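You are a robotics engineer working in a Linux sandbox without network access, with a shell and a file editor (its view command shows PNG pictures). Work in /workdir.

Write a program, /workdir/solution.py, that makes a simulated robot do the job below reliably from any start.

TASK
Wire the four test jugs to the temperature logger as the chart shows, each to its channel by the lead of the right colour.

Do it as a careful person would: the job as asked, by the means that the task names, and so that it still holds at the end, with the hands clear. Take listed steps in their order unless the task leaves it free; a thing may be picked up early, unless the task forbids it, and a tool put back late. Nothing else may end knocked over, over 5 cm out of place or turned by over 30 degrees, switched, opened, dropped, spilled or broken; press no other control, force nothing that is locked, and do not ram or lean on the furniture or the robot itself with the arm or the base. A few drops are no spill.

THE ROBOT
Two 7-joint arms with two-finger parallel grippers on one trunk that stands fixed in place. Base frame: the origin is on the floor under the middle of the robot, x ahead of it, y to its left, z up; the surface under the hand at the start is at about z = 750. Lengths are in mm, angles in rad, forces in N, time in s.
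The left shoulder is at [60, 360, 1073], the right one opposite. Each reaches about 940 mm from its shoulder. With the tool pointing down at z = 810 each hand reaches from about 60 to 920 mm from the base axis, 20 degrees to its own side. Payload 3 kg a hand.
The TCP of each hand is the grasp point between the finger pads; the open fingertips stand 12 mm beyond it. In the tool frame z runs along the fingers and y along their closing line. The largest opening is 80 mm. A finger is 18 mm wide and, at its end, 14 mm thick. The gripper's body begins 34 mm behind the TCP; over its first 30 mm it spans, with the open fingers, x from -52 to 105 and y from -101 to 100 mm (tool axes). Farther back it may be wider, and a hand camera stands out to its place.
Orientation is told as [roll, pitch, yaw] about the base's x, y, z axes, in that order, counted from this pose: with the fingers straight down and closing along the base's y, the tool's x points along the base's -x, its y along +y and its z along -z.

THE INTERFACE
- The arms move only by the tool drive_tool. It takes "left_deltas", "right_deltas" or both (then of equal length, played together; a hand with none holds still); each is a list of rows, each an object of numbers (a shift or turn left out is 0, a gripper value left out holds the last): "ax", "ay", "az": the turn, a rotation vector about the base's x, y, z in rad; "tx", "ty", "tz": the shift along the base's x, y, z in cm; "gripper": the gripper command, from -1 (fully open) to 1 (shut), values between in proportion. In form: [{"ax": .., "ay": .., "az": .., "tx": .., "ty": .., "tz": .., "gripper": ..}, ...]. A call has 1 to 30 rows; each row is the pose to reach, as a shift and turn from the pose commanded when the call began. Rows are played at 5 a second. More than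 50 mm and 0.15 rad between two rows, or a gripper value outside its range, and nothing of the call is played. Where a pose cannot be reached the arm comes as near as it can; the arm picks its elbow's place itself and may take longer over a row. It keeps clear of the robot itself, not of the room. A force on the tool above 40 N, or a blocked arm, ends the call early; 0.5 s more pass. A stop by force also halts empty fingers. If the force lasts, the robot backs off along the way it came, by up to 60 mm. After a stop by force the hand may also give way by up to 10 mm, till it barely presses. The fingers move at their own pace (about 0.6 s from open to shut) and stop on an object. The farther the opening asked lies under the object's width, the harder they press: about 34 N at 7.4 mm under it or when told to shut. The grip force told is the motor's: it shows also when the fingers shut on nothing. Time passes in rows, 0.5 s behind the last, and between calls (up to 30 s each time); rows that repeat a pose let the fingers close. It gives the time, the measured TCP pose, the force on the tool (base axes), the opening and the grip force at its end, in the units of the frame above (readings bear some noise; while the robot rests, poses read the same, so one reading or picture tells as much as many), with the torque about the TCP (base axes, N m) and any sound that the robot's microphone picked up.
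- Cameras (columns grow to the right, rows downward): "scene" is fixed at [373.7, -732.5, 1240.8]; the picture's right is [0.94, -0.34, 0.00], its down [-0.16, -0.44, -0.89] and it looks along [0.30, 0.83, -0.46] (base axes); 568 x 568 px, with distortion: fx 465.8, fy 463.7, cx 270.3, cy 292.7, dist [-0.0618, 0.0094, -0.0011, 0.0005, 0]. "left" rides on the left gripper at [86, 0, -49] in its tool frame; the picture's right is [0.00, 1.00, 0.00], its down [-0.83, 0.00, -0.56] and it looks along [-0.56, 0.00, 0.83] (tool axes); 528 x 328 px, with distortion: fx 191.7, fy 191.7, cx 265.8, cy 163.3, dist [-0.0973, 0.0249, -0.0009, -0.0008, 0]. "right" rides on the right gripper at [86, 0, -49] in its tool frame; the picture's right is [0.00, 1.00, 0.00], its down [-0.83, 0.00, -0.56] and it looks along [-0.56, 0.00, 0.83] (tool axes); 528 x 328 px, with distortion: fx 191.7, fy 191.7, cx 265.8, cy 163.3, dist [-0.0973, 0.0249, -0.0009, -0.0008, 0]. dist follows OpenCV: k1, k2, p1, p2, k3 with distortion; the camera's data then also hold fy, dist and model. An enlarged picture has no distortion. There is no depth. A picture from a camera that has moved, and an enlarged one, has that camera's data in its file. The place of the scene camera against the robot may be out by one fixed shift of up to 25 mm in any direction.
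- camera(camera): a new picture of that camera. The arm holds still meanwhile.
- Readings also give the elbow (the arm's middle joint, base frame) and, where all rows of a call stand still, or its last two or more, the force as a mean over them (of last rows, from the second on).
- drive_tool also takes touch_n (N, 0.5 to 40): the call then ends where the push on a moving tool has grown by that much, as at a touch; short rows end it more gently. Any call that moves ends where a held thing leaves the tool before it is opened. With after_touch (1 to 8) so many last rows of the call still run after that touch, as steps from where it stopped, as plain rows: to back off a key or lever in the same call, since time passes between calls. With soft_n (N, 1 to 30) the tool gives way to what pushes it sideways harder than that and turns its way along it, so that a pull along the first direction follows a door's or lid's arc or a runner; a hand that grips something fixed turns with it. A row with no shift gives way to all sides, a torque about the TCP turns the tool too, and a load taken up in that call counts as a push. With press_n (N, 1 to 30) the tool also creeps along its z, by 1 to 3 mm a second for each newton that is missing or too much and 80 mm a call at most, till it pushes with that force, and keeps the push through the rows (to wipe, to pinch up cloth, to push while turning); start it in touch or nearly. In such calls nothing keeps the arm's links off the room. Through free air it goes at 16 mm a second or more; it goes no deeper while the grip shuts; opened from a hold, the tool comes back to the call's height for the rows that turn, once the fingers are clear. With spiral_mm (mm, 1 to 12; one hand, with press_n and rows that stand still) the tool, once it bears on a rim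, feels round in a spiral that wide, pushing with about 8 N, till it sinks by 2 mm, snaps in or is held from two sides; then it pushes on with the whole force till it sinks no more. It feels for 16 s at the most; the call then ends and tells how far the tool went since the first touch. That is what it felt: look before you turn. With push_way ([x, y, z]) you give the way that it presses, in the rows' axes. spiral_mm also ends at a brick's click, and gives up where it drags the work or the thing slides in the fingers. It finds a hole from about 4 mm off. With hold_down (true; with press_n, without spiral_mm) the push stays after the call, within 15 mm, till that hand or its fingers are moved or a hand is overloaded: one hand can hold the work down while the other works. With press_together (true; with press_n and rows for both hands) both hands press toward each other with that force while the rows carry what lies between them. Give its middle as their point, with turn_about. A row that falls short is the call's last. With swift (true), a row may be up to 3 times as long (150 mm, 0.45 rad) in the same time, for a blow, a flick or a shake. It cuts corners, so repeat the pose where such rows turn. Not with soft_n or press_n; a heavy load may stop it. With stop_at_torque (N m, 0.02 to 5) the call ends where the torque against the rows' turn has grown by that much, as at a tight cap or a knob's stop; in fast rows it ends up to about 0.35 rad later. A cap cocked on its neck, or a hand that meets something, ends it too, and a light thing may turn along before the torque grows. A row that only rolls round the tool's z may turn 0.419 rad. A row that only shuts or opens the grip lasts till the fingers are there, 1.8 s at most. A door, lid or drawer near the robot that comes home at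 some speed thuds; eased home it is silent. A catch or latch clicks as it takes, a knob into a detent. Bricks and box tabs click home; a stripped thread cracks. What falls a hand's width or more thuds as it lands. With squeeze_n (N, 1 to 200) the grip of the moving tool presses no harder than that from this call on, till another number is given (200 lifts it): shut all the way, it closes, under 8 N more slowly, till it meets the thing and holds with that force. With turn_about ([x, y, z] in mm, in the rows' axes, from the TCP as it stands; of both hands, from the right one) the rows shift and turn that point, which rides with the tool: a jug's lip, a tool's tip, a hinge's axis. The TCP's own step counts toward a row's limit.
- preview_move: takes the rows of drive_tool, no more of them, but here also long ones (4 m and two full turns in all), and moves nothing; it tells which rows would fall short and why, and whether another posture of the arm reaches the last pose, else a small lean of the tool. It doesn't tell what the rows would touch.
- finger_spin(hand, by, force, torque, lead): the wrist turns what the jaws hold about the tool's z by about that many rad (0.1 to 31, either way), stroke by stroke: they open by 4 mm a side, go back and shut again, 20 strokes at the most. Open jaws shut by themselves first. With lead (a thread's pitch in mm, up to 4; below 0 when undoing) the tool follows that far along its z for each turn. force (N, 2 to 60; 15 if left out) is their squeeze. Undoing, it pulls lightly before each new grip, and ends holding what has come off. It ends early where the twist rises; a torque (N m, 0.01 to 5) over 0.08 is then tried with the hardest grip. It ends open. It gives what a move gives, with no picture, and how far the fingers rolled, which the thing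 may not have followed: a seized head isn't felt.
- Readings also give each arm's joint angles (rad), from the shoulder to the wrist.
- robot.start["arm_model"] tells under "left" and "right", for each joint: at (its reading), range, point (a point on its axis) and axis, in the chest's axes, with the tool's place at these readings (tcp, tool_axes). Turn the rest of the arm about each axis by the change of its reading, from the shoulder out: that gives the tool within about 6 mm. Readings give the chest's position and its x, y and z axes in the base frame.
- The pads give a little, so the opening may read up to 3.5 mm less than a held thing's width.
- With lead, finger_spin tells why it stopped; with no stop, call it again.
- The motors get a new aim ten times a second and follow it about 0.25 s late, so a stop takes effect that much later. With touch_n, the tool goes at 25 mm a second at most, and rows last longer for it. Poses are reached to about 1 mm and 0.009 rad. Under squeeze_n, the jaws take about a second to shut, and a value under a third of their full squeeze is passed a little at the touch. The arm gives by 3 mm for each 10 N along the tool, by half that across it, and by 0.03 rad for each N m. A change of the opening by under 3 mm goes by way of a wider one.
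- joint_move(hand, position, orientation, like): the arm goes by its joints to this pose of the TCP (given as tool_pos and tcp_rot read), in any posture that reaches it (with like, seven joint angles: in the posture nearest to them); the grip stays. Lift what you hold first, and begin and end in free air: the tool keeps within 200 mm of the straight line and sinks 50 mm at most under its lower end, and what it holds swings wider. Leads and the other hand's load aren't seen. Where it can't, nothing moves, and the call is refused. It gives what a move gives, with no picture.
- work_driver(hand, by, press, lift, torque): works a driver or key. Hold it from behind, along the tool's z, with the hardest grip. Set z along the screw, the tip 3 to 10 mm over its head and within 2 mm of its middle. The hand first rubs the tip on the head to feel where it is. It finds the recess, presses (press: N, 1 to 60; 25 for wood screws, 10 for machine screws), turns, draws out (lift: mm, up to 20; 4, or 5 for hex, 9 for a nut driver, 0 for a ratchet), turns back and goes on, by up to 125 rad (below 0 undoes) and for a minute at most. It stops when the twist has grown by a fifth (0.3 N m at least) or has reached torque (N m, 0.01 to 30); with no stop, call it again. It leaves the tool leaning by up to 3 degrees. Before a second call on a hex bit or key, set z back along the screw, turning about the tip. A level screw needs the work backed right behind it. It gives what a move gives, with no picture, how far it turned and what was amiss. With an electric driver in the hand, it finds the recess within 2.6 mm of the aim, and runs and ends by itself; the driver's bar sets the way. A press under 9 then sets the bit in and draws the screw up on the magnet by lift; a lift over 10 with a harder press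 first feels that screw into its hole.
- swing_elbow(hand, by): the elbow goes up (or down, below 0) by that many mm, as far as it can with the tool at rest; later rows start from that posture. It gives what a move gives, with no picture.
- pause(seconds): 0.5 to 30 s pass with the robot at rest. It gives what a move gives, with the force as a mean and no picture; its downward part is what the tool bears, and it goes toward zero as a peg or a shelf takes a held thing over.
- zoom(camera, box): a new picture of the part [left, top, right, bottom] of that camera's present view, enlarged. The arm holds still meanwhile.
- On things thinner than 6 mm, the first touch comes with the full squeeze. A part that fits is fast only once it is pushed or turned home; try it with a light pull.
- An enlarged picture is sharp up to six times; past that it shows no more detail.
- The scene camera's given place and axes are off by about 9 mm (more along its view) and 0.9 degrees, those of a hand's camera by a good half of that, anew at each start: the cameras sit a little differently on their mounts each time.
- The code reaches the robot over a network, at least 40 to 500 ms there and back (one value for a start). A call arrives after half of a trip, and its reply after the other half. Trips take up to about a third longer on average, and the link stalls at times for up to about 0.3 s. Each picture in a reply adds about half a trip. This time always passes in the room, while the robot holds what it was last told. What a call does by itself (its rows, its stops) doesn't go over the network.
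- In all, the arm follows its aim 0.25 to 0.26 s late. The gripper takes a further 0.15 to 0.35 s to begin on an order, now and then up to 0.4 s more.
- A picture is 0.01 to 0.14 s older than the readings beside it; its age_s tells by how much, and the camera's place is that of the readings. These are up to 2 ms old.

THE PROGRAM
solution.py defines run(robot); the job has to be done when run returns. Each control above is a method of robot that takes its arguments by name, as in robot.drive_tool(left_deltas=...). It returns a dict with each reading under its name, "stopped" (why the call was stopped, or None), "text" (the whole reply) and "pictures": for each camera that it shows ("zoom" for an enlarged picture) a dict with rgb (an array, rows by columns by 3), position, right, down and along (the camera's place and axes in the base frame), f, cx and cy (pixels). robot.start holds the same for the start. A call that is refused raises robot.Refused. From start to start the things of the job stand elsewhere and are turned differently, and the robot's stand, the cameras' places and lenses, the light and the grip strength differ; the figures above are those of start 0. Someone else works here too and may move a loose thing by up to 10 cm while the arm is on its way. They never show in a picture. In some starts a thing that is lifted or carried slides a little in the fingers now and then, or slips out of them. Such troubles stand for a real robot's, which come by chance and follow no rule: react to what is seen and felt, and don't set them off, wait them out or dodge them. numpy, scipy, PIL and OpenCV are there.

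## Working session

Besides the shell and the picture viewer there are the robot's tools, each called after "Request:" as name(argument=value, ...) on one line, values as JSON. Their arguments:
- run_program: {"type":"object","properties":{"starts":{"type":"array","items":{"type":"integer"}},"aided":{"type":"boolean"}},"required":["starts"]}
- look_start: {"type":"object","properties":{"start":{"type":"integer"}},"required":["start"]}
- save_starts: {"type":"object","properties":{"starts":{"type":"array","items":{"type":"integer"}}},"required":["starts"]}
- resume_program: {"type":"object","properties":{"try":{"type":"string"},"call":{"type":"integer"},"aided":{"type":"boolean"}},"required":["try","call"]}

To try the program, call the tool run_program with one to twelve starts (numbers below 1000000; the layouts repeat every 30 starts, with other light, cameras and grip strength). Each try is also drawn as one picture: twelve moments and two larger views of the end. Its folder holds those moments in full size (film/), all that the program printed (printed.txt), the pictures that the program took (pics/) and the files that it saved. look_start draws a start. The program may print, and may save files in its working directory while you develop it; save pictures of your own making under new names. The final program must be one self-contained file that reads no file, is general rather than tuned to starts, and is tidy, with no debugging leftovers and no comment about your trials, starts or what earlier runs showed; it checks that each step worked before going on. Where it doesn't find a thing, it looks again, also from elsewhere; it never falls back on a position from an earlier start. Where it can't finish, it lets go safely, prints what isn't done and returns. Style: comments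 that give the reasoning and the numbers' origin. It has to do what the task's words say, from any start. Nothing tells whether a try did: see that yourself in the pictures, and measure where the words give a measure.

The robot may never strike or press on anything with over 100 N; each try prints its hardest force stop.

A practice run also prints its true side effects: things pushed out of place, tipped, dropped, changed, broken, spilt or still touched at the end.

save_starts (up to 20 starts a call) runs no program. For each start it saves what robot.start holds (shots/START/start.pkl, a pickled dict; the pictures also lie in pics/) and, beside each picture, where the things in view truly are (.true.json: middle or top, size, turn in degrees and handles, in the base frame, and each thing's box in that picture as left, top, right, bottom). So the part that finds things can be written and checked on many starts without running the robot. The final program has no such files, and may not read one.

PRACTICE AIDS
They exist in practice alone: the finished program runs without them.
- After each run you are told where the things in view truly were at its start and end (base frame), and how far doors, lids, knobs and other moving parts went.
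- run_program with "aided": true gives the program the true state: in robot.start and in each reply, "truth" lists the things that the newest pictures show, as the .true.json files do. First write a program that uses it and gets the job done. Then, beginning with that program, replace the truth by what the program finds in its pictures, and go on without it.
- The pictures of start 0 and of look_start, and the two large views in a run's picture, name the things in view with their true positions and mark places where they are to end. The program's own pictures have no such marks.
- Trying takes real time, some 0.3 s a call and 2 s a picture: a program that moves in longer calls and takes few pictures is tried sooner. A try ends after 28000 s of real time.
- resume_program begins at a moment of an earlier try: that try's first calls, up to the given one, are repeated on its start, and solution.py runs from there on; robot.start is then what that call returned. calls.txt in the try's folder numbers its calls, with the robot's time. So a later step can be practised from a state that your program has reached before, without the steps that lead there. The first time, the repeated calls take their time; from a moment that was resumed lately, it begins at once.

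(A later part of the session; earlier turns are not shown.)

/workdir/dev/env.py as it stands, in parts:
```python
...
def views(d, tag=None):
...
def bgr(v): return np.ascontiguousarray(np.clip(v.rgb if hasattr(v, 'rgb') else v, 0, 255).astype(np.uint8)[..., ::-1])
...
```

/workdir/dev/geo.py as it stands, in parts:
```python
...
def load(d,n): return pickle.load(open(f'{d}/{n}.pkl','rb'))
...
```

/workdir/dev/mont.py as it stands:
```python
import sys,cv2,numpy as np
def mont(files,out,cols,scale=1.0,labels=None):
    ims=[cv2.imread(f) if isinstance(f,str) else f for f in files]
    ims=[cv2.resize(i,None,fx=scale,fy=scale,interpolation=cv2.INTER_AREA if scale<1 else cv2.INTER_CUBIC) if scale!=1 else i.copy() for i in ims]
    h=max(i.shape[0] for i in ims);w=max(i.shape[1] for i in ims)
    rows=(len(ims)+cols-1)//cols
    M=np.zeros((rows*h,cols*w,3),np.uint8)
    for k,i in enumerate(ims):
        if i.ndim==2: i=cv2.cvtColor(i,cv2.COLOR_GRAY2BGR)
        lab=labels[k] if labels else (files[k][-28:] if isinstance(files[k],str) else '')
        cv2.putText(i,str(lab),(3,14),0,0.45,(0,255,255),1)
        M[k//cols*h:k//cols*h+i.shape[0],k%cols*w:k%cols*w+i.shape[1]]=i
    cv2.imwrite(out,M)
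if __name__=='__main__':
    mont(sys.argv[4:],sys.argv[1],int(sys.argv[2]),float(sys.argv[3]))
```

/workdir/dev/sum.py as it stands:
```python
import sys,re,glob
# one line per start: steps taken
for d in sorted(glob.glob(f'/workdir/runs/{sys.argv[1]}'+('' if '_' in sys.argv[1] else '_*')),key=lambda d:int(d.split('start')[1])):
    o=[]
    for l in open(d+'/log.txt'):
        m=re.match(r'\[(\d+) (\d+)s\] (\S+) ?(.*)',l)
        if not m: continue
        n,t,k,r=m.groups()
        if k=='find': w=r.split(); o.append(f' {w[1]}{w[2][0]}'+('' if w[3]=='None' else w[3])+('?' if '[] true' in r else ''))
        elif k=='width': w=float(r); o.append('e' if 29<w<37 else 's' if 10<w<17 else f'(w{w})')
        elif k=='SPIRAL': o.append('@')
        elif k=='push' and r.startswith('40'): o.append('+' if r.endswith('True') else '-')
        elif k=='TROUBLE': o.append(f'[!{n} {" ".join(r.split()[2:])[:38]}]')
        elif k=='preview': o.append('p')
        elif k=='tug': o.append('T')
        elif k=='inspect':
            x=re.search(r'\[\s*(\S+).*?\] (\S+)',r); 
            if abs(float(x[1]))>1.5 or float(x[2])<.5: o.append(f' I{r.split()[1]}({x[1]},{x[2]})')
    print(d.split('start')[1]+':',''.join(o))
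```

Request:
run_program(starts=[2,3,4,6,7,10,14,15,25,5], aided=true)

```text
start 2: the program crashed; ended at 447 s after 311 calls; force stops 0; side effects: none; picture: runs/011_start2/film.png
truly, at the start (base frame, mm): yellow lead middle [566.0, -69.0, 753.0]; yellow plug middle [568.0, 208.0, 757.0], turned -180.0 degrees; yellow plug middle [563.0, -346.0, 757.0], turned 179.0 degrees; white lead middle [651.0, 18.0, 753.0]; white plug middle [654.0, 295.0, 757.0], turned -175.0 degrees; white plug middle [647.0, -259.0, 757.0], turned 177.0 degrees; red lead middle [536.0, 66.0, 753.0]; red plug middle [552.0, 343.0, 757.0], turned 177.0 degrees; red plug middle [518.0, -210.0, 757.0], turned 176.0 degrees; blue lead middle [604.0, 32.0, 753.0]; blue plug middle [598.0, 309.0, 757.0], turned -178.0 degrees; blue plug middle [607.0, -245.0, 757.0], turned -180.0 degrees; large steel spring middle [605.0, -570.0, 766.0], turned -90.0 degrees
truly, at the end (base frame, mm): yellow lead middle [622.0, 173.0, 841.0]; yellow plug middle [737.0, 300.0, 967.0], turned 90.0 degrees; yellow plug middle [737.0, 25.0, 793.0], turned -91.0 degrees; white lead middle [622.0, 124.0, 830.0]; white plug middle [737.0, 185.0, 967.0], turned -90.0 degrees; white plug middle [737.0, 75.0, 793.0], turned -89.0 degrees; red lead middle [608.0, -157.0, 834.0]; red plug middle [737.0, -75.0, 793.0], turned 103.0 degrees; red plug middle [737.0, -185.0, 967.0], turned -91.0 degrees; blue lead middle [632.0, -166.0, 833.0]; blue plug middle [737.0, -25.0, 793.0], turned -96.0 degrees; blue plug middle [737.0, -300.0, 967.0], turned -90.0 degrees; large steel spring middle [605.0, -570.0, 766.0], turned -90.0 degrees; white pump bellows middle [595.0, -650.0,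 770.0], turned -90.0 degrees; marker pen middle [975.0, -440.0, 759.0], turned -70.0 degrees
white plug for channel 1: stopped in row 2 (right hand): the held thing left the tool; the commanded pose is now the measured one
Traceback (most recent call last):
  File "solution.py", line 1159, in run
    job.inspect()
    ~~~~~~~~~~~^^
  File "solution.py", line 1142, in inspect
    arm.move(pose([-20, middle, 320], 0, -18 * DEG))
    ~~~~~~~~^^^^^^^^^^^^^^^^^^^^^^^^^^^^^^^^^^^^^^^^
  File "solution.py", line 207, in move
    raise Trouble(f"the {self.name} arm fell short of a pose")
<run_path>.Trouble: the left arm fell short of a pose

start 3: the program crashed; ended at 207 s after 159 calls; force stops 0; side effects: none; picture: runs/011_start3/film.png
truly, at the start (base frame, mm): yellow lead middle [575.0, -144.0, 753.0]; yellow plug middle [580.0, 133.0, 757.0], turned 180.0 degrees; yellow plug middle [568.0, -420.0, 757.0], turned 178.0 degrees; white lead middle [559.0, 22.0, 753.0]; white plug middle [555.0, 299.0, 757.0], turned -173.0 degrees; white plug middle [563.0, -255.0, 757.0], turned 179.0 degrees; red lead middle [410.0, -101.0, 753.0]; red plug middle [404.0, 176.0, 757.0], turned -178.0 degrees; red plug middle [413.0, -377.0, 757.0], turned -180.0 degrees; blue lead middle [521.0, 0.0, 753.0]; blue plug middle [514.0, 277.0, 757.0], turned -178.0 degrees; blue plug middle [525.0, -277.0, 757.0], turned -180.0 degrees
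truly, at the end (base frame, mm): yellow lead middle [507.0, -15.0, 765.0]; yellow plug middle [571.0, 122.0, 758.0], turned 3.0 degrees; yellow plug middle [637.0, -25.0, 793.0], turned -93.0 degrees; white lead middle [542.0, 67.0, 766.0]; white plug middle [533.0, 301.0, 758.0], turned -175.0 degrees; white plug middle [637.0, 25.0, 793.0], turned -152.0 degrees; red lead middle [410.0, -101.0, 753.0]; red plug middle [404.0, 176.0, 757.0], turned -178.0 degrees; red plug middle [413.0, -377.0, 757.0], turned -180.0 degrees; blue lead middle [510.0, -2.0, 753.0]; blue plug middle [489.0, 273.0, 757.0], turned 2.0 degrees; blue plug middle [527.0, -278.0, 758.0], turned 174.0 degrees; large steel spring middle [505.0, -620.0, 766.0], turned -90.0 degrees; white pump bellows middle [495.0, -700.0, 770.0], turned -90.0 degrees; marker pen middle [875.0, -490.0, 759.0], turned -70.0 degrees
Traceback (most recent call last):
  File "solution.py", line 1158, in run
    job.fill_all(job.order())
    ~~~~~~~~~~~~^^^^^^^^^^^^^
  File "solution.py", line 1136, in fill_all
    self.fill(socket)
    ~~~~~~~~~^^^^^^^^
  File "solution.py", line 1124, in fill
    self.hands_up()
    ~~~~~~~~~~~~~^^
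  File "solution.py", line 1113, in hands_up
    go_up(arm)
    ~~~~~^^^^^
  File "solution.py", line 890, in go_up
    arm.move(np.r_[back, now[1], min(now[2] + 90, 275), now[3:]],
    ~~~~~~~~^^^^^^^^^^^^^^^^^^^^^^^^^^^^^^^^^^^^^^^^^^^^^^^^^^^^^
  File "solution.py", line 204, in move
    raise Trouble(reply["stopped"])
<run_path>.Trouble: stopped in row 5 (left hand): the arm was blocked (forearm on something outside); the commanded pose is now the measured one

start 4: the program crashed; ended at 806 s after 461 calls; force stops 0; side effects: none; picture: runs/011_start4/film.png
truly, at the start (base frame, mm): yellow lead middle [607.0, -148.0, 753.0]; yellow plug middle [560.0, 125.0, 757.0], turned -170.0 degrees; yellow plug middle [652.0, -422.0, 757.0], turned -171.0 degrees; white lead middle [678.0, 54.0, 753.0]; white plug middle [687.0, 331.0, 757.0], turned -176.0 degrees; white plug middle [669.0, -223.0, 757.0], turned 176.0 degrees; red lead middle [516.0, -106.0, 753.0]; red plug middle [519.0, 171.0, 757.0], turned 180.0 degrees; red plug middle [511.0, -383.0, 757.0], turned 178.0 degrees; blue lead middle [575.0, 32.0, 754.0]; blue plug middle [578.0, 304.0, 757.0], turned -174.0 degrees; blue plug middle [470.0, -212.0, 757.0], turned 139.0 degrees
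truly, at the end (base frame, mm): yellow lead middle [620.0, 122.0, 843.0]; yellow plug middle [737.0, 250.0, 967.0], turned 90.0 degrees; yellow plug middle [737.0, -25.0, 793.0], turned -92.0 degrees; white lead middle [610.0, 90.0, 831.0]; white plug middle [737.0, 135.0, 967.0], turned 91.0 degrees; white plug middle [737.0, 25.0, 793.0], turned 93.0 degrees; red lead middle [608.0, -155.0, 841.0]; red plug middle [737.0, -125.0, 793.0], turned 91.0 degrees; red plug middle [737.0, -235.0, 967.0], turned -91.0 degrees; blue lead middle [518.0, -75.0, 700.0]; blue plug middle [737.0, -75.0, 793.0], turned 95.0 degrees; blue plug middle [449.0, -73.0, 468.0], turned 157.0 degrees; large steel spring middle [605.0, -620.0, 766.0], turned -90.0 degrees; white pump bellows middle [595.0, -700.0, 770.0], turned -90.0 degrees; marker pen middle [975.0, -490.0, 759.0], turned -70.0 degrees
blue plug for jug D: no loose blue plug is to be seen
blue plug for jug D: no loose blue plug is to be seen
blue plug for jug D: no loose blue plug is to be seen
blue plug for jug D: no loose blue plug is to be seen
blue plug for jug D: no loose blue plug is to be seen
blue plug for jug D: no loose blue plug is to be seen
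blue plug for jug D: no loose blue plug is to be seen
blue plug for jug D: no loose blue plug is to be seen
blue plug for jug D: no loose blue plug is to be seen
blue plug for jug D: no loose blue plug is to be seen
blue plug for jug D: no loose blue plug is to be seen
blue plug for jug D: no loose blue plug is to be seen
blue plug for jug D: no loose blue plug is to be seen
blue plug for jug D: no loose blue plug is to be seen
Traceback (most recent call last):
  File "solution.py", line 1159, in run
    job.inspect()
    ~~~~~~~~~~~^^
  File "solution.py", line 1142, in inspect
    arm.move(pose([-20, middle, 320], 0, -18 * DEG))
    ~~~~~~~~^^^^^^^^^^^^^^^^^^^^^^^^^^^^^^^^^^^^^^^^
  File "solution.py", line 207, in move
    raise Trouble(f"the {self.name} arm fell short of a pose")
<run_path>.Trouble: the left arm fell short of a pose

start 6: the program crashed; ended at 377 s after 234 calls; force stops 0; side effects: none; picture: runs/011_start6/film.png
truly, at the start (base frame, mm): yellow lead middle [479.0, 89.0, 753.0]; yellow plug middle [480.0, 366.0, 757.0], turned -180.0 degrees; yellow plug middle [476.0, -188.0, 757.0], turned 179.0 degrees; white lead middle [539.0, -64.0, 753.0]; white plug middle [410.0, 166.0, 758.0], turned 64.0 degrees; white plug middle [563.0, -334.0, 758.0], turned 47.0 degrees; red lead middle [434.0, 105.0, 753.0]; red plug middle [442.0, 382.0, 758.0], turned -8.0 degrees; red plug middle [426.0, -171.0, 758.0], turned 11.0 degrees; blue lead middle [597.0, 60.0, 753.0]; blue plug middle [591.0, 336.0, 757.0], turned 2.0 degrees; blue plug middle [581.0, -214.0, 757.0], turned -12.0 degrees
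truly, at the end (base frame, mm): yellow lead middle [502.0, 206.0, 760.0]; yellow plug middle [472.0, 471.0, 758.0], turned -178.0 degrees; yellow plug middle [637.0, 75.0, 793.0], turned -90.0 degrees; white lead middle [509.0, 103.0, 766.0]; white plug middle [406.0, 110.0, 758.0], turned 107.0 degrees; white plug middle [637.0, 125.0, 793.0], turned 95.0 degrees; red lead middle [465.0, 23.0, 768.0]; red plug middle [637.0, -25.0, 793.0], turned 93.0 degrees; red plug middle [419.0, -159.0, 758.0], turned -173.0 degrees; blue lead middle [541.0, 65.0, 763.0]; blue plug middle [637.0, 25.0, 793.0], turned -90.0 degrees; blue plug middle [576.0, -95.0, 758.0], turned -11.0 degrees; large steel spring middle [505.0, -520.0, 766.0], turned -90.0 degrees; white pump bellows middle [495.0, -600.0, 770.0], turned -90.0 degrees; marker pen middle [875.0, -390.0, 759.0], turned -70.0 degrees
Traceback (most recent call last):
  File "solution.py", line 1158, in run
    job.fill_all(job.order())
    ~~~~~~~~~~~~^^^^^^^^^^^^^
  File "solution.py", line 1135, in fill_all
    self.fill(jug, loops=[socket])
    ~~~~~~~~~^^^^^^^^^^^^^^^^^^^^^
  File "solution.py", line 1124, in fill
    self.hands_up()
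    ~~~~~~~~~~~~~^^
  File "solution.py", line 1113, in hands_up
    go_up(arm)
    ~~~~~^^^^^
  File "solution.py", line 892, in go_up
    arm.park()
    ~~~~~~~~^^
  File "solution.py", line 231, in park
    self.move(pose([-90, self.side * 295, 280], 0, -18 * DEG), opening=FULL_OPENING)
    ~~~~~~~~~^^^^^^^^^^^^^^^^^^^^^^^^^^^^^^^^^^^^^^^^^^^^^^^^^^^^^^^^^^^^^^^^^^^^^^^
  File "solution.py", line 204, in move
    raise Trouble(reply["stopped"])
<run_path>.Trouble: stopped in row 8 (left hand): the arm was blocked; the commanded pose is now the measured one

start 7: the program crashed; ended at 948 s after 583 calls; force stops 0; side effects: none; picture: runs/011_start7/film.png
truly, at the start (base frame, mm): yellow lead middle [622.0, -99.0, 755.0]; yellow plug middle [491.0, 132.0, 757.0], turned -130.0 degrees; yellow plug middle [668.0, -370.0, 757.0], turned -173.0 degrees; white lead middle [644.0, -103.0, 753.0]; white plug middle [667.0, 173.0, 757.0], turned -10.0 degrees; white plug middle [621.0, -378.0, 757.0], turned 12.0 degrees; red lead middle [554.0, 99.0, 754.0]; red plug middle [588.0, 373.0, 757.0], turned 177.0 degrees; red plug middle [513.0, -173.0, 757.0], turned 171.0 degrees; blue lead middle [556.0, 1.0, 757.0]; blue plug middle [537.0, 275.0, 757.0], turned -170.0 degrees; blue plug middle [578.0, -271.0, 757.0], turned -161.0 degrees
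truly, at the end (base frame, mm): yellow lead middle [616.0, -20.0, 763.0]; yellow plug middle [495.0, 41.0, 758.0], turned 87.0 degrees; yellow plug middle [737.0, 25.0, 793.0], turned 90.0 degrees; white lead middle [636.0, 96.0, 830.0]; white plug middle [737.0, 185.0, 967.0], turned -93.0 degrees; white plug middle [737.0, 75.0, 793.0], turned 92.0 degrees; red lead middle [558.0, -55.0, 765.0]; red plug middle [737.0, -75.0, 793.0], turned 89.0 degrees; red plug middle [523.0, -252.0, 758.0], turned -169.0 degrees; blue lead middle [550.0, 0.0, 755.0]; blue plug middle [526.0, 274.0, 758.0], turned -170.0 degrees; blue plug middle [566.0, -275.0, 758.0], turned -165.0 degrees; large steel spring middle [605.0, -570.0, 766.0], turned -90.0 degrees; white pump bellows middle [595.0, -650.0, 770.0], turned -90.0 degrees; marker pen middle [975.0, -440.0, 759.0], turned -70.0 degrees
 the plug is no longer where it was seen
blue plug for jug D: the plug is no longer where it was seen
blue plug for jug D: the plug is no longer where it was seen
blue plug for jug D: the plug is no longer where it was seen
red plug for jug C: the plug is no longer where it was seen
red plug for jug C: the plug is no longer where it was seen
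red plug for jug C: the plug is no longer where it was seen
red plug for jug C: the plug is no longer where it was seen
red plug for jug C: the plug is no longer where it was seen
red plug for jug C: the plug is no longer where it was seen
yellow plug for jug A: the fingers did not close on the plug
yellow plug for jug A: the fingers did not close on the plug
yellow plug for jug A: the fingers did not close on the plug
yellow plug for jug A: the fingers did not close on the plug
yellow plug for jug A: the fingers did not close on the plug
yellow plug for jug A: the fingers did not close on the plug
yellow plug for jug A: the fingers did not close on the plug
blue plug for jug D: the plug is no longer where it was seen
blue plug for jug D: the plug is no longer where it was seen
blue plug for jug D: the plug is no longer where it was seen
blue plug for jug D: the plug is no longer where it was seen
blue plug for jug D: the plug is no longer where it was seen
blue plug for jug D: the plug is no longer where it was seen
blue plug for jug D: the plug is no longer where it was seen
yellow plug for jug A: the fingers did not close on the plug
yellow plug for jug A: the fingers did not close on the plug
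yellow plug for jug A: the fingers did not close on the plug
yellow plug for jug A: the fingers did not close on the plug
yellow plug for jug A: the fingers did not close on the plug
yellow plug for jug A: the fingers did not close on the plug
yellow plug for jug A: the fingers did not close on the plug
Traceback (most recent call last):
  File "solution.py", line 1159, in run
    job.inspect()
    ~~~~~~~~~~~^^
  File "solution.py", line 1142, in inspect
    arm.move(pose([-20, middle, 320], 0, -18 * DEG))
    ~~~~~~~~^^^^^^^^^^^^^^^^^^^^^^^^^^^^^^^^^^^^^^^^
  File "solution.py", line 207, in move
    raise Trouble(f"the {self.name} arm fell short of a pose")
<run_path>.Trouble: the left arm fell short of a pose

start 10: the program crashed; ended at 158 s after 114 calls; force stops 0; side effects: none; picture: runs/011_start10/film.png
truly, at the start (base frame, mm): yellow lead middle [567.0, 66.0, 753.0]; yellow plug middle [570.0, 342.0, 757.0], turned 171.0 degrees; yellow plug middle [568.0, -209.0, 757.0], turned 179.0 degrees; white lead middle [681.0, 27.0, 753.0]; white plug middle [687.0, 304.0, 757.0], turned -3.0 degrees; white plug middle [675.0, -250.0, 757.0], turned -1.0 degrees; red lead middle [561.0, 185.0, 754.0]; red plug middle [624.0, 452.0, 757.0], turned 172.0 degrees; red plug middle [530.0, -83.0, 757.0], turned -170.0 degrees; blue lead middle [636.0, 66.0, 754.0]; blue plug middle [707.0, 331.0, 758.0], turned 23.0 degrees; blue plug middle [616.0, -208.0, 757.0], turned 1.0 degrees
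truly, at the end (base frame, mm): yellow lead middle [567.0, 66.0, 753.0]; yellow plug middle [571.0, 342.0, 758.0], turned 172.0 degrees; yellow plug middle [568.0, -209.0, 757.0], turned 179.0 degrees; white lead middle [625.0, 87.0, 763.0]; white plug middle [622.0, 237.0, 758.0], turned 22.0 degrees; white plug middle [737.0, 125.0, 793.0], turned -99.0 degrees; red lead middle [561.0, 185.0, 754.0]; red plug middle [625.0, 452.0, 758.0], turned -165.0 degrees; red plug middle [530.0, -83.0, 757.0], turned -170.0 degrees; blue lead middle [604.0, 157.0, 754.0]; blue plug middle [574.0, 432.0, 758.0], turned 14.0 degrees; blue plug middle [617.0, -120.0, 758.0], turned 3.0 degrees; large steel spring middle [605.0, -520.0, 766.0], turned -90.0 degrees; white pump bellows middle [595.0, -600.0, 770.0], turned -90.0 degrees; marker pen middle [975.0, -390.0, 759.0], turned -70.0 degrees
Traceback (most recent call last):
  File "solution.py", line 1158, in run
    job.fill_all(job.order())
    ~~~~~~~~~~~~^^^^^^^^^^^^^
  File "solution.py", line 1136, in fill_all
    self.fill(socket)
    ~~~~~~~~~^^^^^^^^
  File "solution.py", line 1124, in fill
    self.hands_up()
    ~~~~~~~~~~~~~^^
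  File "solution.py", line 1113, in hands_up
    go_up(arm)
    ~~~~~^^^^^
  File "solution.py", line 892, in go_up
    arm.park()
    ~~~~~~~~^^
  File "solution.py", line 231, in park
    self.move(pose([-90, self.side * 295, 280], 0, -18 * DEG), opening=FULL_OPENING)
    ~~~~~~~~~^^^^^^^^^^^^^^^^^^^^^^^^^^^^^^^^^^^^^^^^^^^^^^^^^^^^^^^^^^^^^^^^^^^^^^^
  File "solution.py", line 207, in move
    raise Trouble(f"the {self.name} arm fell short of a pose")
<run_path>.Trouble: the left arm fell short of a pose

start 14: the program crashed; ended at 342 s after 230 calls; force stops 0; side effects: none; picture: runs/011_start14/film.png
truly, at the start (base frame, mm): yellow lead middle [603.0, -101.0, 753.0]; yellow plug middle [588.0, 168.0, 757.0], turned 167.0 degrees; yellow plug middle [653.0, -370.0, 757.0], turned -174.0 degrees; white lead middle [660.0, 42.0, 753.0]; white plug middle [660.0, 319.0, 757.0], turned -174.0 degrees; white plug middle [660.0, -235.0, 757.0], turned 178.0 degrees; red lead middle [510.0, -103.0, 753.0]; red plug middle [507.0, 174.0, 757.0], turned -179.0 degrees; red plug middle [512.0, -380.0, 757.0], turned 180.0 degrees; blue lead middle [584.0, 23.0, 754.0]; blue plug middle [602.0, 298.0, 757.0], turned -178.0 degrees; blue plug middle [600.0, -244.0, 757.0], turned -157.0 degrees
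truly, at the end (base frame, mm): yellow lead middle [580.0, 170.0, 764.0]; yellow plug middle [573.0, 425.0, 757.0], turned 178.0 degrees; yellow plug middle [737.0, 25.0, 793.0], turned 91.0 degrees; white lead middle [612.0, 71.0, 761.0]; white plug middle [616.0, 247.0, 758.0], turned 7.0 degrees; white plug middle [737.0, 75.0, 793.0], turned -89.0 degrees; red lead middle [529.0, -173.0, 761.0]; red plug middle [737.0, -75.0, 793.0], turned 93.0 degrees; red plug middle [515.0, -400.0, 758.0], turned -161.0 degrees; blue lead middle [559.0, 21.0, 768.0]; blue plug middle [737.0, -25.0, 793.0], turned -93.0 degrees; blue plug middle [556.0, -138.0, 758.0], turned -147.0 degrees; large steel spring middle [605.0, -570.0, 766.0], turned -90.0 degrees; white pump bellows middle [595.0, -650.0, 770.0], turned -90.0 degrees; marker pen middle [975.0, -440.0, 759.0], turned -70.0 degrees
Traceback (most recent call last):
  File "solution.py", line 1158, in run
    job.fill_all(job.order())
    ~~~~~~~~~~~~^^^^^^^^^^^^^
  File "solution.py", line 1135, in fill_all
    self.fill(jug, loops=[socket])
    ~~~~~~~~~^^^^^^^^^^^^^^^^^^^^^
  File "solution.py", line 1124, in fill
    self.hands_up()
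    ~~~~~~~~~~~~~^^
  File "solution.py", line 1113, in hands_up
    go_up(arm)
    ~~~~~^^^^^
  File "solution.py", line 892, in go_up
    arm.park()
    ~~~~~~~~^^
  File "solution.py", line 231, in park
    self.move(pose([-90, self.side * 295, 280], 0, -18 * DEG), opening=FULL_OPENING)
    ~~~~~~~~~^^^^^^^^^^^^^^^^^^^^^^^^^^^^^^^^^^^^^^^^^^^^^^^^^^^^^^^^^^^^^^^^^^^^^^^
  File "solution.py", line 204, in move
    raise Trouble(reply["stopped"])
<run_path>.Trouble: stopped in row 9 (left hand): the arm was blocked; the commanded pose is now the measured one

start 15: the program crashed; ended at 595 s after 371 calls; force stops 0; side effects: none; picture: runs/011_start15/film.png
truly, at the start (base frame, mm): yellow lead middle [569.0, -9.0, 753.0]; yellow plug middle [569.0, 267.0, 757.0], turned -180.0 degrees; yellow plug middle [566.0, -286.0, 757.0], turned 179.0 degrees; white lead middle [660.0, 63.0, 754.0]; white plug middle [649.0, 339.0, 757.0], turned -179.0 degrees; white plug middle [717.0, -206.0, 766.0], turned -171.0 degrees; red lead middle [516.0, 34.0, 753.0]; red plug middle [529.0, 311.0, 757.0], turned 178.0 degrees; red plug middle [502.0, -243.0, 757.0], turned 176.0 degrees; blue lead middle [690.0, -43.0, 753.0]; blue plug middle [680.0, 226.0, 757.0], turned 18.0 degrees; blue plug middle [642.0, -310.0, 757.0], turned -1.0 degrees; large steel spring middle [605.0, -570.0, 766.0], turned -90.0 degrees
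truly, at the end (base frame, mm): yellow lead middle [614.0, 164.0, 864.0]; yellow plug middle [737.0, 300.0, 967.0], turned 91.0 degrees; yellow plug middle [737.0, 25.0, 793.0], turned -92.0 degrees; white lead middle [636.0, 21.0, 842.0]; white plug middle [737.0, 185.0, 967.0], turned 110.0 degrees; white plug middle [668.0, -201.0, 785.0], turned -59.0 degrees; red lead middle [599.0, -156.0, 850.0]; red plug middle [737.0, -75.0, 793.0], turned 92.0 degrees; red plug middle [737.0, -185.0, 967.0], turned -91.0 degrees; blue lead middle [639.0, -153.0, 841.0]; blue plug middle [737.0, -25.0, 793.0], turned -90.0 degrees; blue plug middle [737.0, -300.0, 967.0], turned -88.0 degrees; large steel spring middle [605.0, -570.0, 766.0], turned -90.0 degrees; white pump bellows middle [595.0, -650.0, 770.0], turned -90.0 degrees; marker pen middle [975.0, -440.0, 759.0], turned -70.0 degrees
white plug for channel 1: no hand can get at the plug
white plug for channel 1: no hand can get at the plug
white plug for channel 1: no hand can get at the plug
white plug for channel 1: no hand can get at the plug
white plug for channel 1: no hand can get at the plug
white plug for channel 1: no hand can get at the plug
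white plug for channel 1: no hand can get at the plug
white plug for jug B: stopped in row 2 (left hand): the held thing left the tool; the commanded pose is now the measured one
Traceback (most recent call last):
  File "solution.py", line 1159, in run
    job.inspect()
    ~~~~~~~~~~~^^
  File "solution.py", line 1142, in inspect
    arm.move(pose([-20, middle, 320], 0, -18 * DEG))
    ~~~~~~~~^^^^^^^^^^^^^^^^^^^^^^^^^^^^^^^^^^^^^^^^
  File "solution.py", line 207, in move
    raise Trouble(f"the {self.name} arm fell short of a pose")
<run_path>.Trouble: the left arm fell short of a pose

start 25: the program crashed; ended at 568 s after 366 calls; force stops 0; side effects: none; picture: runs/011_start25/film.png
truly, at the start (base frame, mm): yellow lead middle [566.0, -42.0, 753.0]; yellow plug middle [557.0, 235.0, 757.0], turned -178.0 degrees; yellow plug middle [573.0, -318.0, 757.0], turned -179.0 degrees; white lead middle [665.0, -56.0, 753.0]; white plug middle [678.0, 220.0, 757.0], turned -177.0 degrees; white plug middle [650.0, -333.0, 757.0], turned 175.0 degrees; red lead middle [526.0, 58.0, 753.0]; red plug middle [528.0, 335.0, 757.0], turned -180.0 degrees; red plug middle [523.0, -219.0, 757.0], turned 179.0 degrees; blue lead middle [654.0, 38.0, 753.0]; blue plug middle [669.0, 315.0, 757.0], turned 177.0 degrees; blue plug middle [637.0, -238.0, 757.0], turned 176.0 degrees
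truly, at the end (base frame, mm): yellow lead middle [621.0, 173.0, 842.0]; yellow plug middle [737.0, 300.0, 967.0], turned 91.0 degrees; yellow plug middle [737.0, 25.0, 793.0], turned -95.0 degrees; white lead middle [634.0, 110.0, 828.0]; white plug middle [737.0, 185.0, 967.0], turned -91.0 degrees; white plug middle [737.0, 75.0, 793.0], turned 91.0 degrees; red lead middle [607.0, -158.0, 836.0]; red plug middle [737.0, -75.0, 793.0], turned 90.0 degrees; red plug middle [737.0, -185.0, 967.0], turned -91.0 degrees; blue lead middle [632.0, -169.0, 832.0]; blue plug middle [737.0, -25.0, 793.0], turned 96.0 degrees; blue plug middle [737.0, -300.0, 967.0], turned -90.0 degrees; large steel spring middle [605.0, -570.0, 766.0], turned -90.0 degrees; white pump bellows middle [595.0, -650.0, 770.0], turned -90.0 degrees; marker pen middle [975.0, -440.0, 759.0], turned -70.0 degrees
Traceback (most recent call last):
  File "solution.py", line 1159, in run
    job.inspect()
    ~~~~~~~~~~~^^
  File "solution.py", line 1142, in inspect
    arm.move(pose([-20, middle, 320], 0, -18 * DEG))
    ~~~~~~~~^^^^^^^^^^^^^^^^^^^^^^^^^^^^^^^^^^^^^^^^
  File "solution.py", line 207, in move
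    raise Trouble(f"the {self.name} arm fell short of a pose")
<run_path>.Trouble: the left arm fell short of a pose

start 5: the program ran to its end; ended at 578 s after 387 calls; force stops 1, the hardest at 40 N; side effects: none; picture: runs/011_start5/film.png
truly, at the start (base frame, mm): yellow lead middle [477.0, 76.0, 753.0]; yellow plug middle [479.0, 353.0, 757.0], turned -180.0 degrees; yellow plug middle [474.0, -201.0, 757.0], turned 179.0 degrees; white lead middle [566.0, 151.0, 753.0]; white plug middle [555.0, 427.0, 757.0], turned -172.0 degrees; white plug middle [576.0, -126.0, 757.0], turned -180.0 degrees; red lead middle [419.0, 138.0, 753.0]; red plug middle [428.0, 414.0, 757.0], turned 179.0 degrees; red plug middle [408.0, -139.0, 757.0], turned 177.0 degrees; blue lead middle [531.0, 53.0, 753.0]; blue plug middle [528.0, 330.0, 757.0], turned -179.0 degrees; blue plug middle [532.0, -224.0, 757.0], turned 180.0 degrees
truly, at the end (base frame, mm): yellow lead middle [529.0, 269.0, 839.0]; yellow plug middle [637.0, 400.0, 967.0], turned 88.0 degrees; yellow plug middle [637.0, 125.0, 793.0], turned -146.0 degrees; white lead middle [522.0, 218.0, 828.0]; white plug middle [637.0, 285.0, 967.0], turned -92.0 degrees; white plug middle [637.0, 175.0, 793.0], turned -93.0 degrees; red lead middle [509.0, -57.0, 834.0]; red plug middle [637.0, 25.0, 793.0], turned 90.0 degrees; red plug middle [637.0, -85.0, 967.0], turned -92.0 degrees; blue lead middle [535.0, -59.0, 833.0]; blue plug middle [637.0, 75.0, 793.0], turned 91.0 degrees; blue plug middle [637.0, -200.0, 967.0], turned -90.0 degrees; large steel spring middle [505.0, -470.0, 766.0], turned -90.0 degrees; white pump bellows middle [495.0, -550.0, 770.0], turned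 -90.0 degrees; marker pen middle [875.0, -340.0, 759.0], turned -70.0 degrees
[]
```

```bash
cd /workdir; python3 dev/sum.py 011 | cut -c1-330; for s in 3 6 10 14; do echo == $s; grep " l \[" runs/011_start$s/trace.txt | awk '{k=$0; sub(/ F \[[^]]*\] w [0-9.]+/,"",k); print substr(k,1,125)}' | tail -14 | sed -n '1,2p;12,14p'; done; python3 - <<'E'
import pickle
s=pickle.load(open('/workdir/shots/0/start.pkl','rb')); print(s['arm_model']['left'])
E
```

```text
2:  1re[!57 stopped in row 2 (right hand): the hel] 1re 1rs+ 3ls@+ 2rs+ 4ls+ Als Al Bls+ Dre Dr Crs+ Als+ Drs+
3:  2re 2rs+ 1re 1rs@+ 3le
4:  1re 1rs+ 2re 2rs+ 3ls+ 4le 4ls+ Dr? Dr60? Dl? Dr420? Dl60?[!193 no loose blue plug is to be seen] Dr? Dr60? Dl? Dr420? Dl60?[!204 no loose blue plug is to be seen] Dr? Dr60? Dl? Dr420? Dl60?[!215 no loose blue plug is to be seen] Dr? Dr60? Dl? Dr420? Dl60?[!226 no loose blue plug is to be seen] Dr? Dr60? Dl? Dr420? Dl60?[!23
5:  1re 1rs+ 3le 3ls+ 2rs+ 4le 4ls+ Als Al Ble Bls+ Drs Drs Dr Crs+ Als+ Drs+ I2(1.57,0.73) I1(1.56,0.7) I4(1.77,0.75) I3(1.73,0.73)
6:  3le 3ls@+ 1re 1rs+ 2rs@+ 4le 4ls+ Als
7:  1re 1r[!66 the plug is no longer where it was see] 1r[!71 the plug is no longer where it was see] 1r[!76 the plug is no longer where it was see] 1rs+ 2re 2rs+ 3l[!141 the plug is no longer where it was see] 3l[!147 the plug is no longer where it was see] 3l[!153 the plug is no longer where it was see] 3l[!159 the plug is no 
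10:  1re 1rs+ 3le
14:  1re 1rs+ 2re 2rs+ 3le 3ls+ 4ls+ Als
15:  1r[!48 no hand can get at the plug] 1r[!49 no hand can get at the plug] 1r[!50 no hand can get at the plug] 1r[!51 no hand can get at the plug] 1r[!52 no hand can get at the plug] 1r[!53 no hand can get at the plug] 1r[!54 no hand can get at the plug] 3le 3lpe 3ls@+ 2rs+ 4le 4ls+ Als Al Ble[!205 stopped in row 2 (left hand)
25:  1re 1rs+ 3le 3ls+ 2rs@+ 4le 4ls+ Als Als Al Ble Bls+ Dre Dr Crs+ Als+ Drs+
== 3
44 51.0 l [-151.3   19.9  453.6] [ -0. -30.  -0.] [ 0.7 -0.1  0.2  2.  -0.4  0.9  1. ] el 377  
46 53.4 l [-90.3 296.1 280.6] [-0. 18.  0.] [ 0.4  0.1 -0.2  2.   0.1  1.3  0.2] el 379  
140 203.8 l [-162.7  311.1   24.8] [ 10. -15.   0.] [ 0.7  0.4 -0.4  2.7 -0.4 -0.2  0.8] el 318  
141 204.8 l [-173.3  309.4   60.8] [ 10. -15.   0.] [ 0.8  0.3 -0.5  2.7 -0.4 -0.1  0.8] el 334  
142 207.1 l [-173.7  309.6  211.3] [ 10. -15.   0.] [ 0.9 -0.3 -0.7  2.7 -0.7  0.5  0.9] el 472  ['the left forearm leant on 
== 6
201 357.1 l [-178.9  318.2   24. ] [ 94. -15.   0.] [ 0.5  0.4 -0.5  2.6 -0.4  0.2  2.1] el 251  
202 358.0 l [-178.6  316.    24.2] [ 93. -15.   0.] [ 0.6  0.4 -0.5  2.6 -0.4  0.2  2.1] el 246  
212 372.8 l [-177.2  396.    53.3] [ 92. -15.  -1.] [ 0.7  0.4 -0.8  2.7 -0.   0.2  1.6] el 246  
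213 374.6 l [-178.4  399.5  276.9] [ 92. -15.  -0.] [ 0.8 -0.6 -0.9  2.5 -0.8  1.1  2. ] el 445  
214 376.7 l [-137.2  350.8  276. ] [51. -1. -0.] [ 1.2 -0.6 -1.2  2.4 -0.7  1.1  1.3] el 484  ['the left forearm leant on som
== 10
85 136.7 l [-72.6 283.2  55.2] [-17. -30.  -4.] [ 0.1  0.6  0.1  2.   1.5  0.1 -1.7] el 291  
87 138.5 l [-54.1 273.6  31.2] [-19. -30.   0.] [ 0.1  0.7  0.1  1.9  1.6  0.  -1.8] el 280  
97 154.7 l [-197.4  364.4   56.2] [ 15. -30.   0.] [ 0.6  0.5 -0.6  2.3  2.5  0.1 -2.1] el 219  
98 156.4 l [-198.3  365.   275. ] [ 15. -30.   0.] [-0.5  0.   0.5  2.1  2.8 -0.5 -2.6] el 320  
99 157.8 l [-190.7  359.9  274.2] [ 14. -27.  -0.] [-0.5  0.1  0.5  2.   2.9 -0.6 -2.7] el 328  
== 14
197 321.9 l [-175.2  147.7   13.9] [ 91. -15.   0.] [ 1.1  0.7 -0.6  2.1  0.3  0.6  1.9] el 148 {'touch_n': 3.5} ["stopped in
198 322.8 l [-175.8  146.6   13.8] [ 91. -15.   0.] [ 1.1  0.7 -0.6  2.1  0.3  0.6  1.9] el 148  
208 337.3 l [-177.9  395.6   53.6] [ 90. -15.  -0.] [ 0.8  0.6 -0.7  2.4  0.3  0.4  1.5] el 244  
209 339.2 l [-178.3  394.8  272.1] [ 90. -15.  -0.] [ 1.3 -0.2 -1.3  2.3 -0.5  1.   1.9] el 417  
210 341.5 l [-127.3  340.3  279.8] [39.  3.  0.] [ 1.9 -0.5 -1.7  2.  -0.5  1.1  1.1] el 485  ['the left forearm leant on som
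{'at': [0.32568, -0.04224, 0.0946, 2.01725, 0.00436, 1.1664, 0.41836], 'range': [[-2.86234, 2.86234], [-1.72788, 1.72788], [-2.86234, 2.86234], [0.10472, 3.03687], [-2.86234, 2.86234], [-0.57596, 3.12414], [-3.64774, 2.07694]], 'point': [[60.0, 360.0, 0.0], [60.0, 360.0, 0.0], [47.3, 364.3, 315.7], [122.6, 330.6, 319.2], [474.7, 173.6, 244.0], [474.7, 173.6, 244.0], [555.1, 137.9, 137.0]], 'axis': [[0.0, 0.0, -1.0], [0.3199, 0.9474, 0.0], [0.0401, -0.0135, -0.9991], [0.408, 0.913, 0.004], [-0.84, 0.3736, 0.3934], [0.4064, 0.9137, 0.0], [-0.0001, 0.0, 1.0]], 'slides': [False, False, False, False, False, False, False], 'tcp': [555.1, 137.9, 37.0], 'tool_axes': [[-1.0, 0.0002, -0.0001], [0.0002, 1.0, 0.0], [0.0001, 0.0, -1.0]]}
```

```bash
cd /workdir && grep -E "close|survey" runs/011_start7/log.txt | cut -c1-150 | awk 'NR<=9 || NR%9==0'; python3 - <<'E'
import sys; sys.path.insert(0,'dev')
from env import *
import re
V=views('011_start7'); P=[v for v in V if v.d['tag']=='pick_up']; O=[v for v in V if v.d['tag']=='overview']
S=[O[0],O[1],P[1],P[7],O[-1],P[-1]]+views('011_start4','overview')[1:8:3]
mont([bgr(v) for v in S],'v/a.png',3,.72,[v.n for v in S])
for f in sorted(glob.glob('runs/011*/trace.txt')):
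    J=np.array([[float(x) for x in re.search(r'w [\d.]+ \[([^]]*)\]',l)[1].split()] for l in open(f)]); print(f[5:16],abs(J[:,4]).max(),J[:,5].min(),end=' | ')
E
```

```text
[34 36s] survey [7 7 8 8 4 4 3 3] 0.27655796749426587 [[3.8, 3.5, -3.8], [-4.6, 2.6, -0.9]] [[0.63, -0.31, -0.08], [0.53, 0.23, -0.01]]
[50 67s] close <white [-118.3 -368.4    5.3] -97 0.5 m0.86> true < [-122.5 -369.3    0.5] -98 0.0 m0.00>
[66 92s] close <white [-128.8 -369.7    9.3] -98 -1.5 m0.16> true < [-133.5 -372.3    0.5] -98 0.0 m0.00>
[71 104s] close <white [-129.7 -369.9   10.9] -100 -0.9 m0.20> true < [-133.5 -372.3    0.5] -98 0.0 m0.00>
[76 116s] close <white [-130.  -370.2    9.5] -100 -1.3 m0.20> true < [-133.5 -372.3    0.5] -98 0.0 m0.00>
[81 127s] close <white [-133.5 -369.3   11.1] -97 -2.3 m0.68> true < [-133.5 -372.3    0.5] -98 0.0 m0.00>
[104 166s] close <yellow [ -68.3 -357.8    6.2] -81 0.2 m0.77> true < [ -71.8 -360.2    1.2] -83 1.6 m0.00>
[121 193s] close <yellow [-120.  -386.8   10. ] -93 -1.4 m0.75> true < [-119.2 -389.2    0.5] -93 0.0 m0.00>
[141 230s] close <blue [-201.2  264.7   10.5] 101 -4.8 m0.09> true < [-207.4  266.7    0.5] 100 0.0 m0.00>
[209 373s] close <blue [-166.1 -261.     8.2] -70 0.3 m0.21> true < [-170.  -263.8    1.2] -70 1.6 m0.00>
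[269 477s] close <red [-218.7 -244.9   10.5] -79 7.4 m0.18> true < [-224.5 -245.5    0.5] -80 0.0 m0.00>
[319 573s] TROUBLE jug A the fingers did not close on the plug
[371 676s] close <white [-117.9  163.8    5.7] 114 0.8 m0.88> true < [-122.2  163.5    1.2] 113 1.6 m0.00>
[443 805s] close <yellow [-236.3   40.1    7.2] 174 -1.4 m0.45> true < [-242.5   37.8    1.7] 175 -1.6 m0.00>
[489 894s] TROUBLE jug A the fingers did not close on the plug
011_start10 2.9 -0.6 | 011_start14 1.1 -0.0 | 011_start15 1.1 -0.2 | 011_start2/ 1.1 0.0 | 011_start25 1.2 -0.2 | 011_start3/ 1.3 -0.2 | 011_start4/ 1.0 -0.1 | 011_start5/ 2.0 -0.2 | 011_start6/ 2.0 -0.2 | 011_start7/ 1.2 -0.1 | 
```

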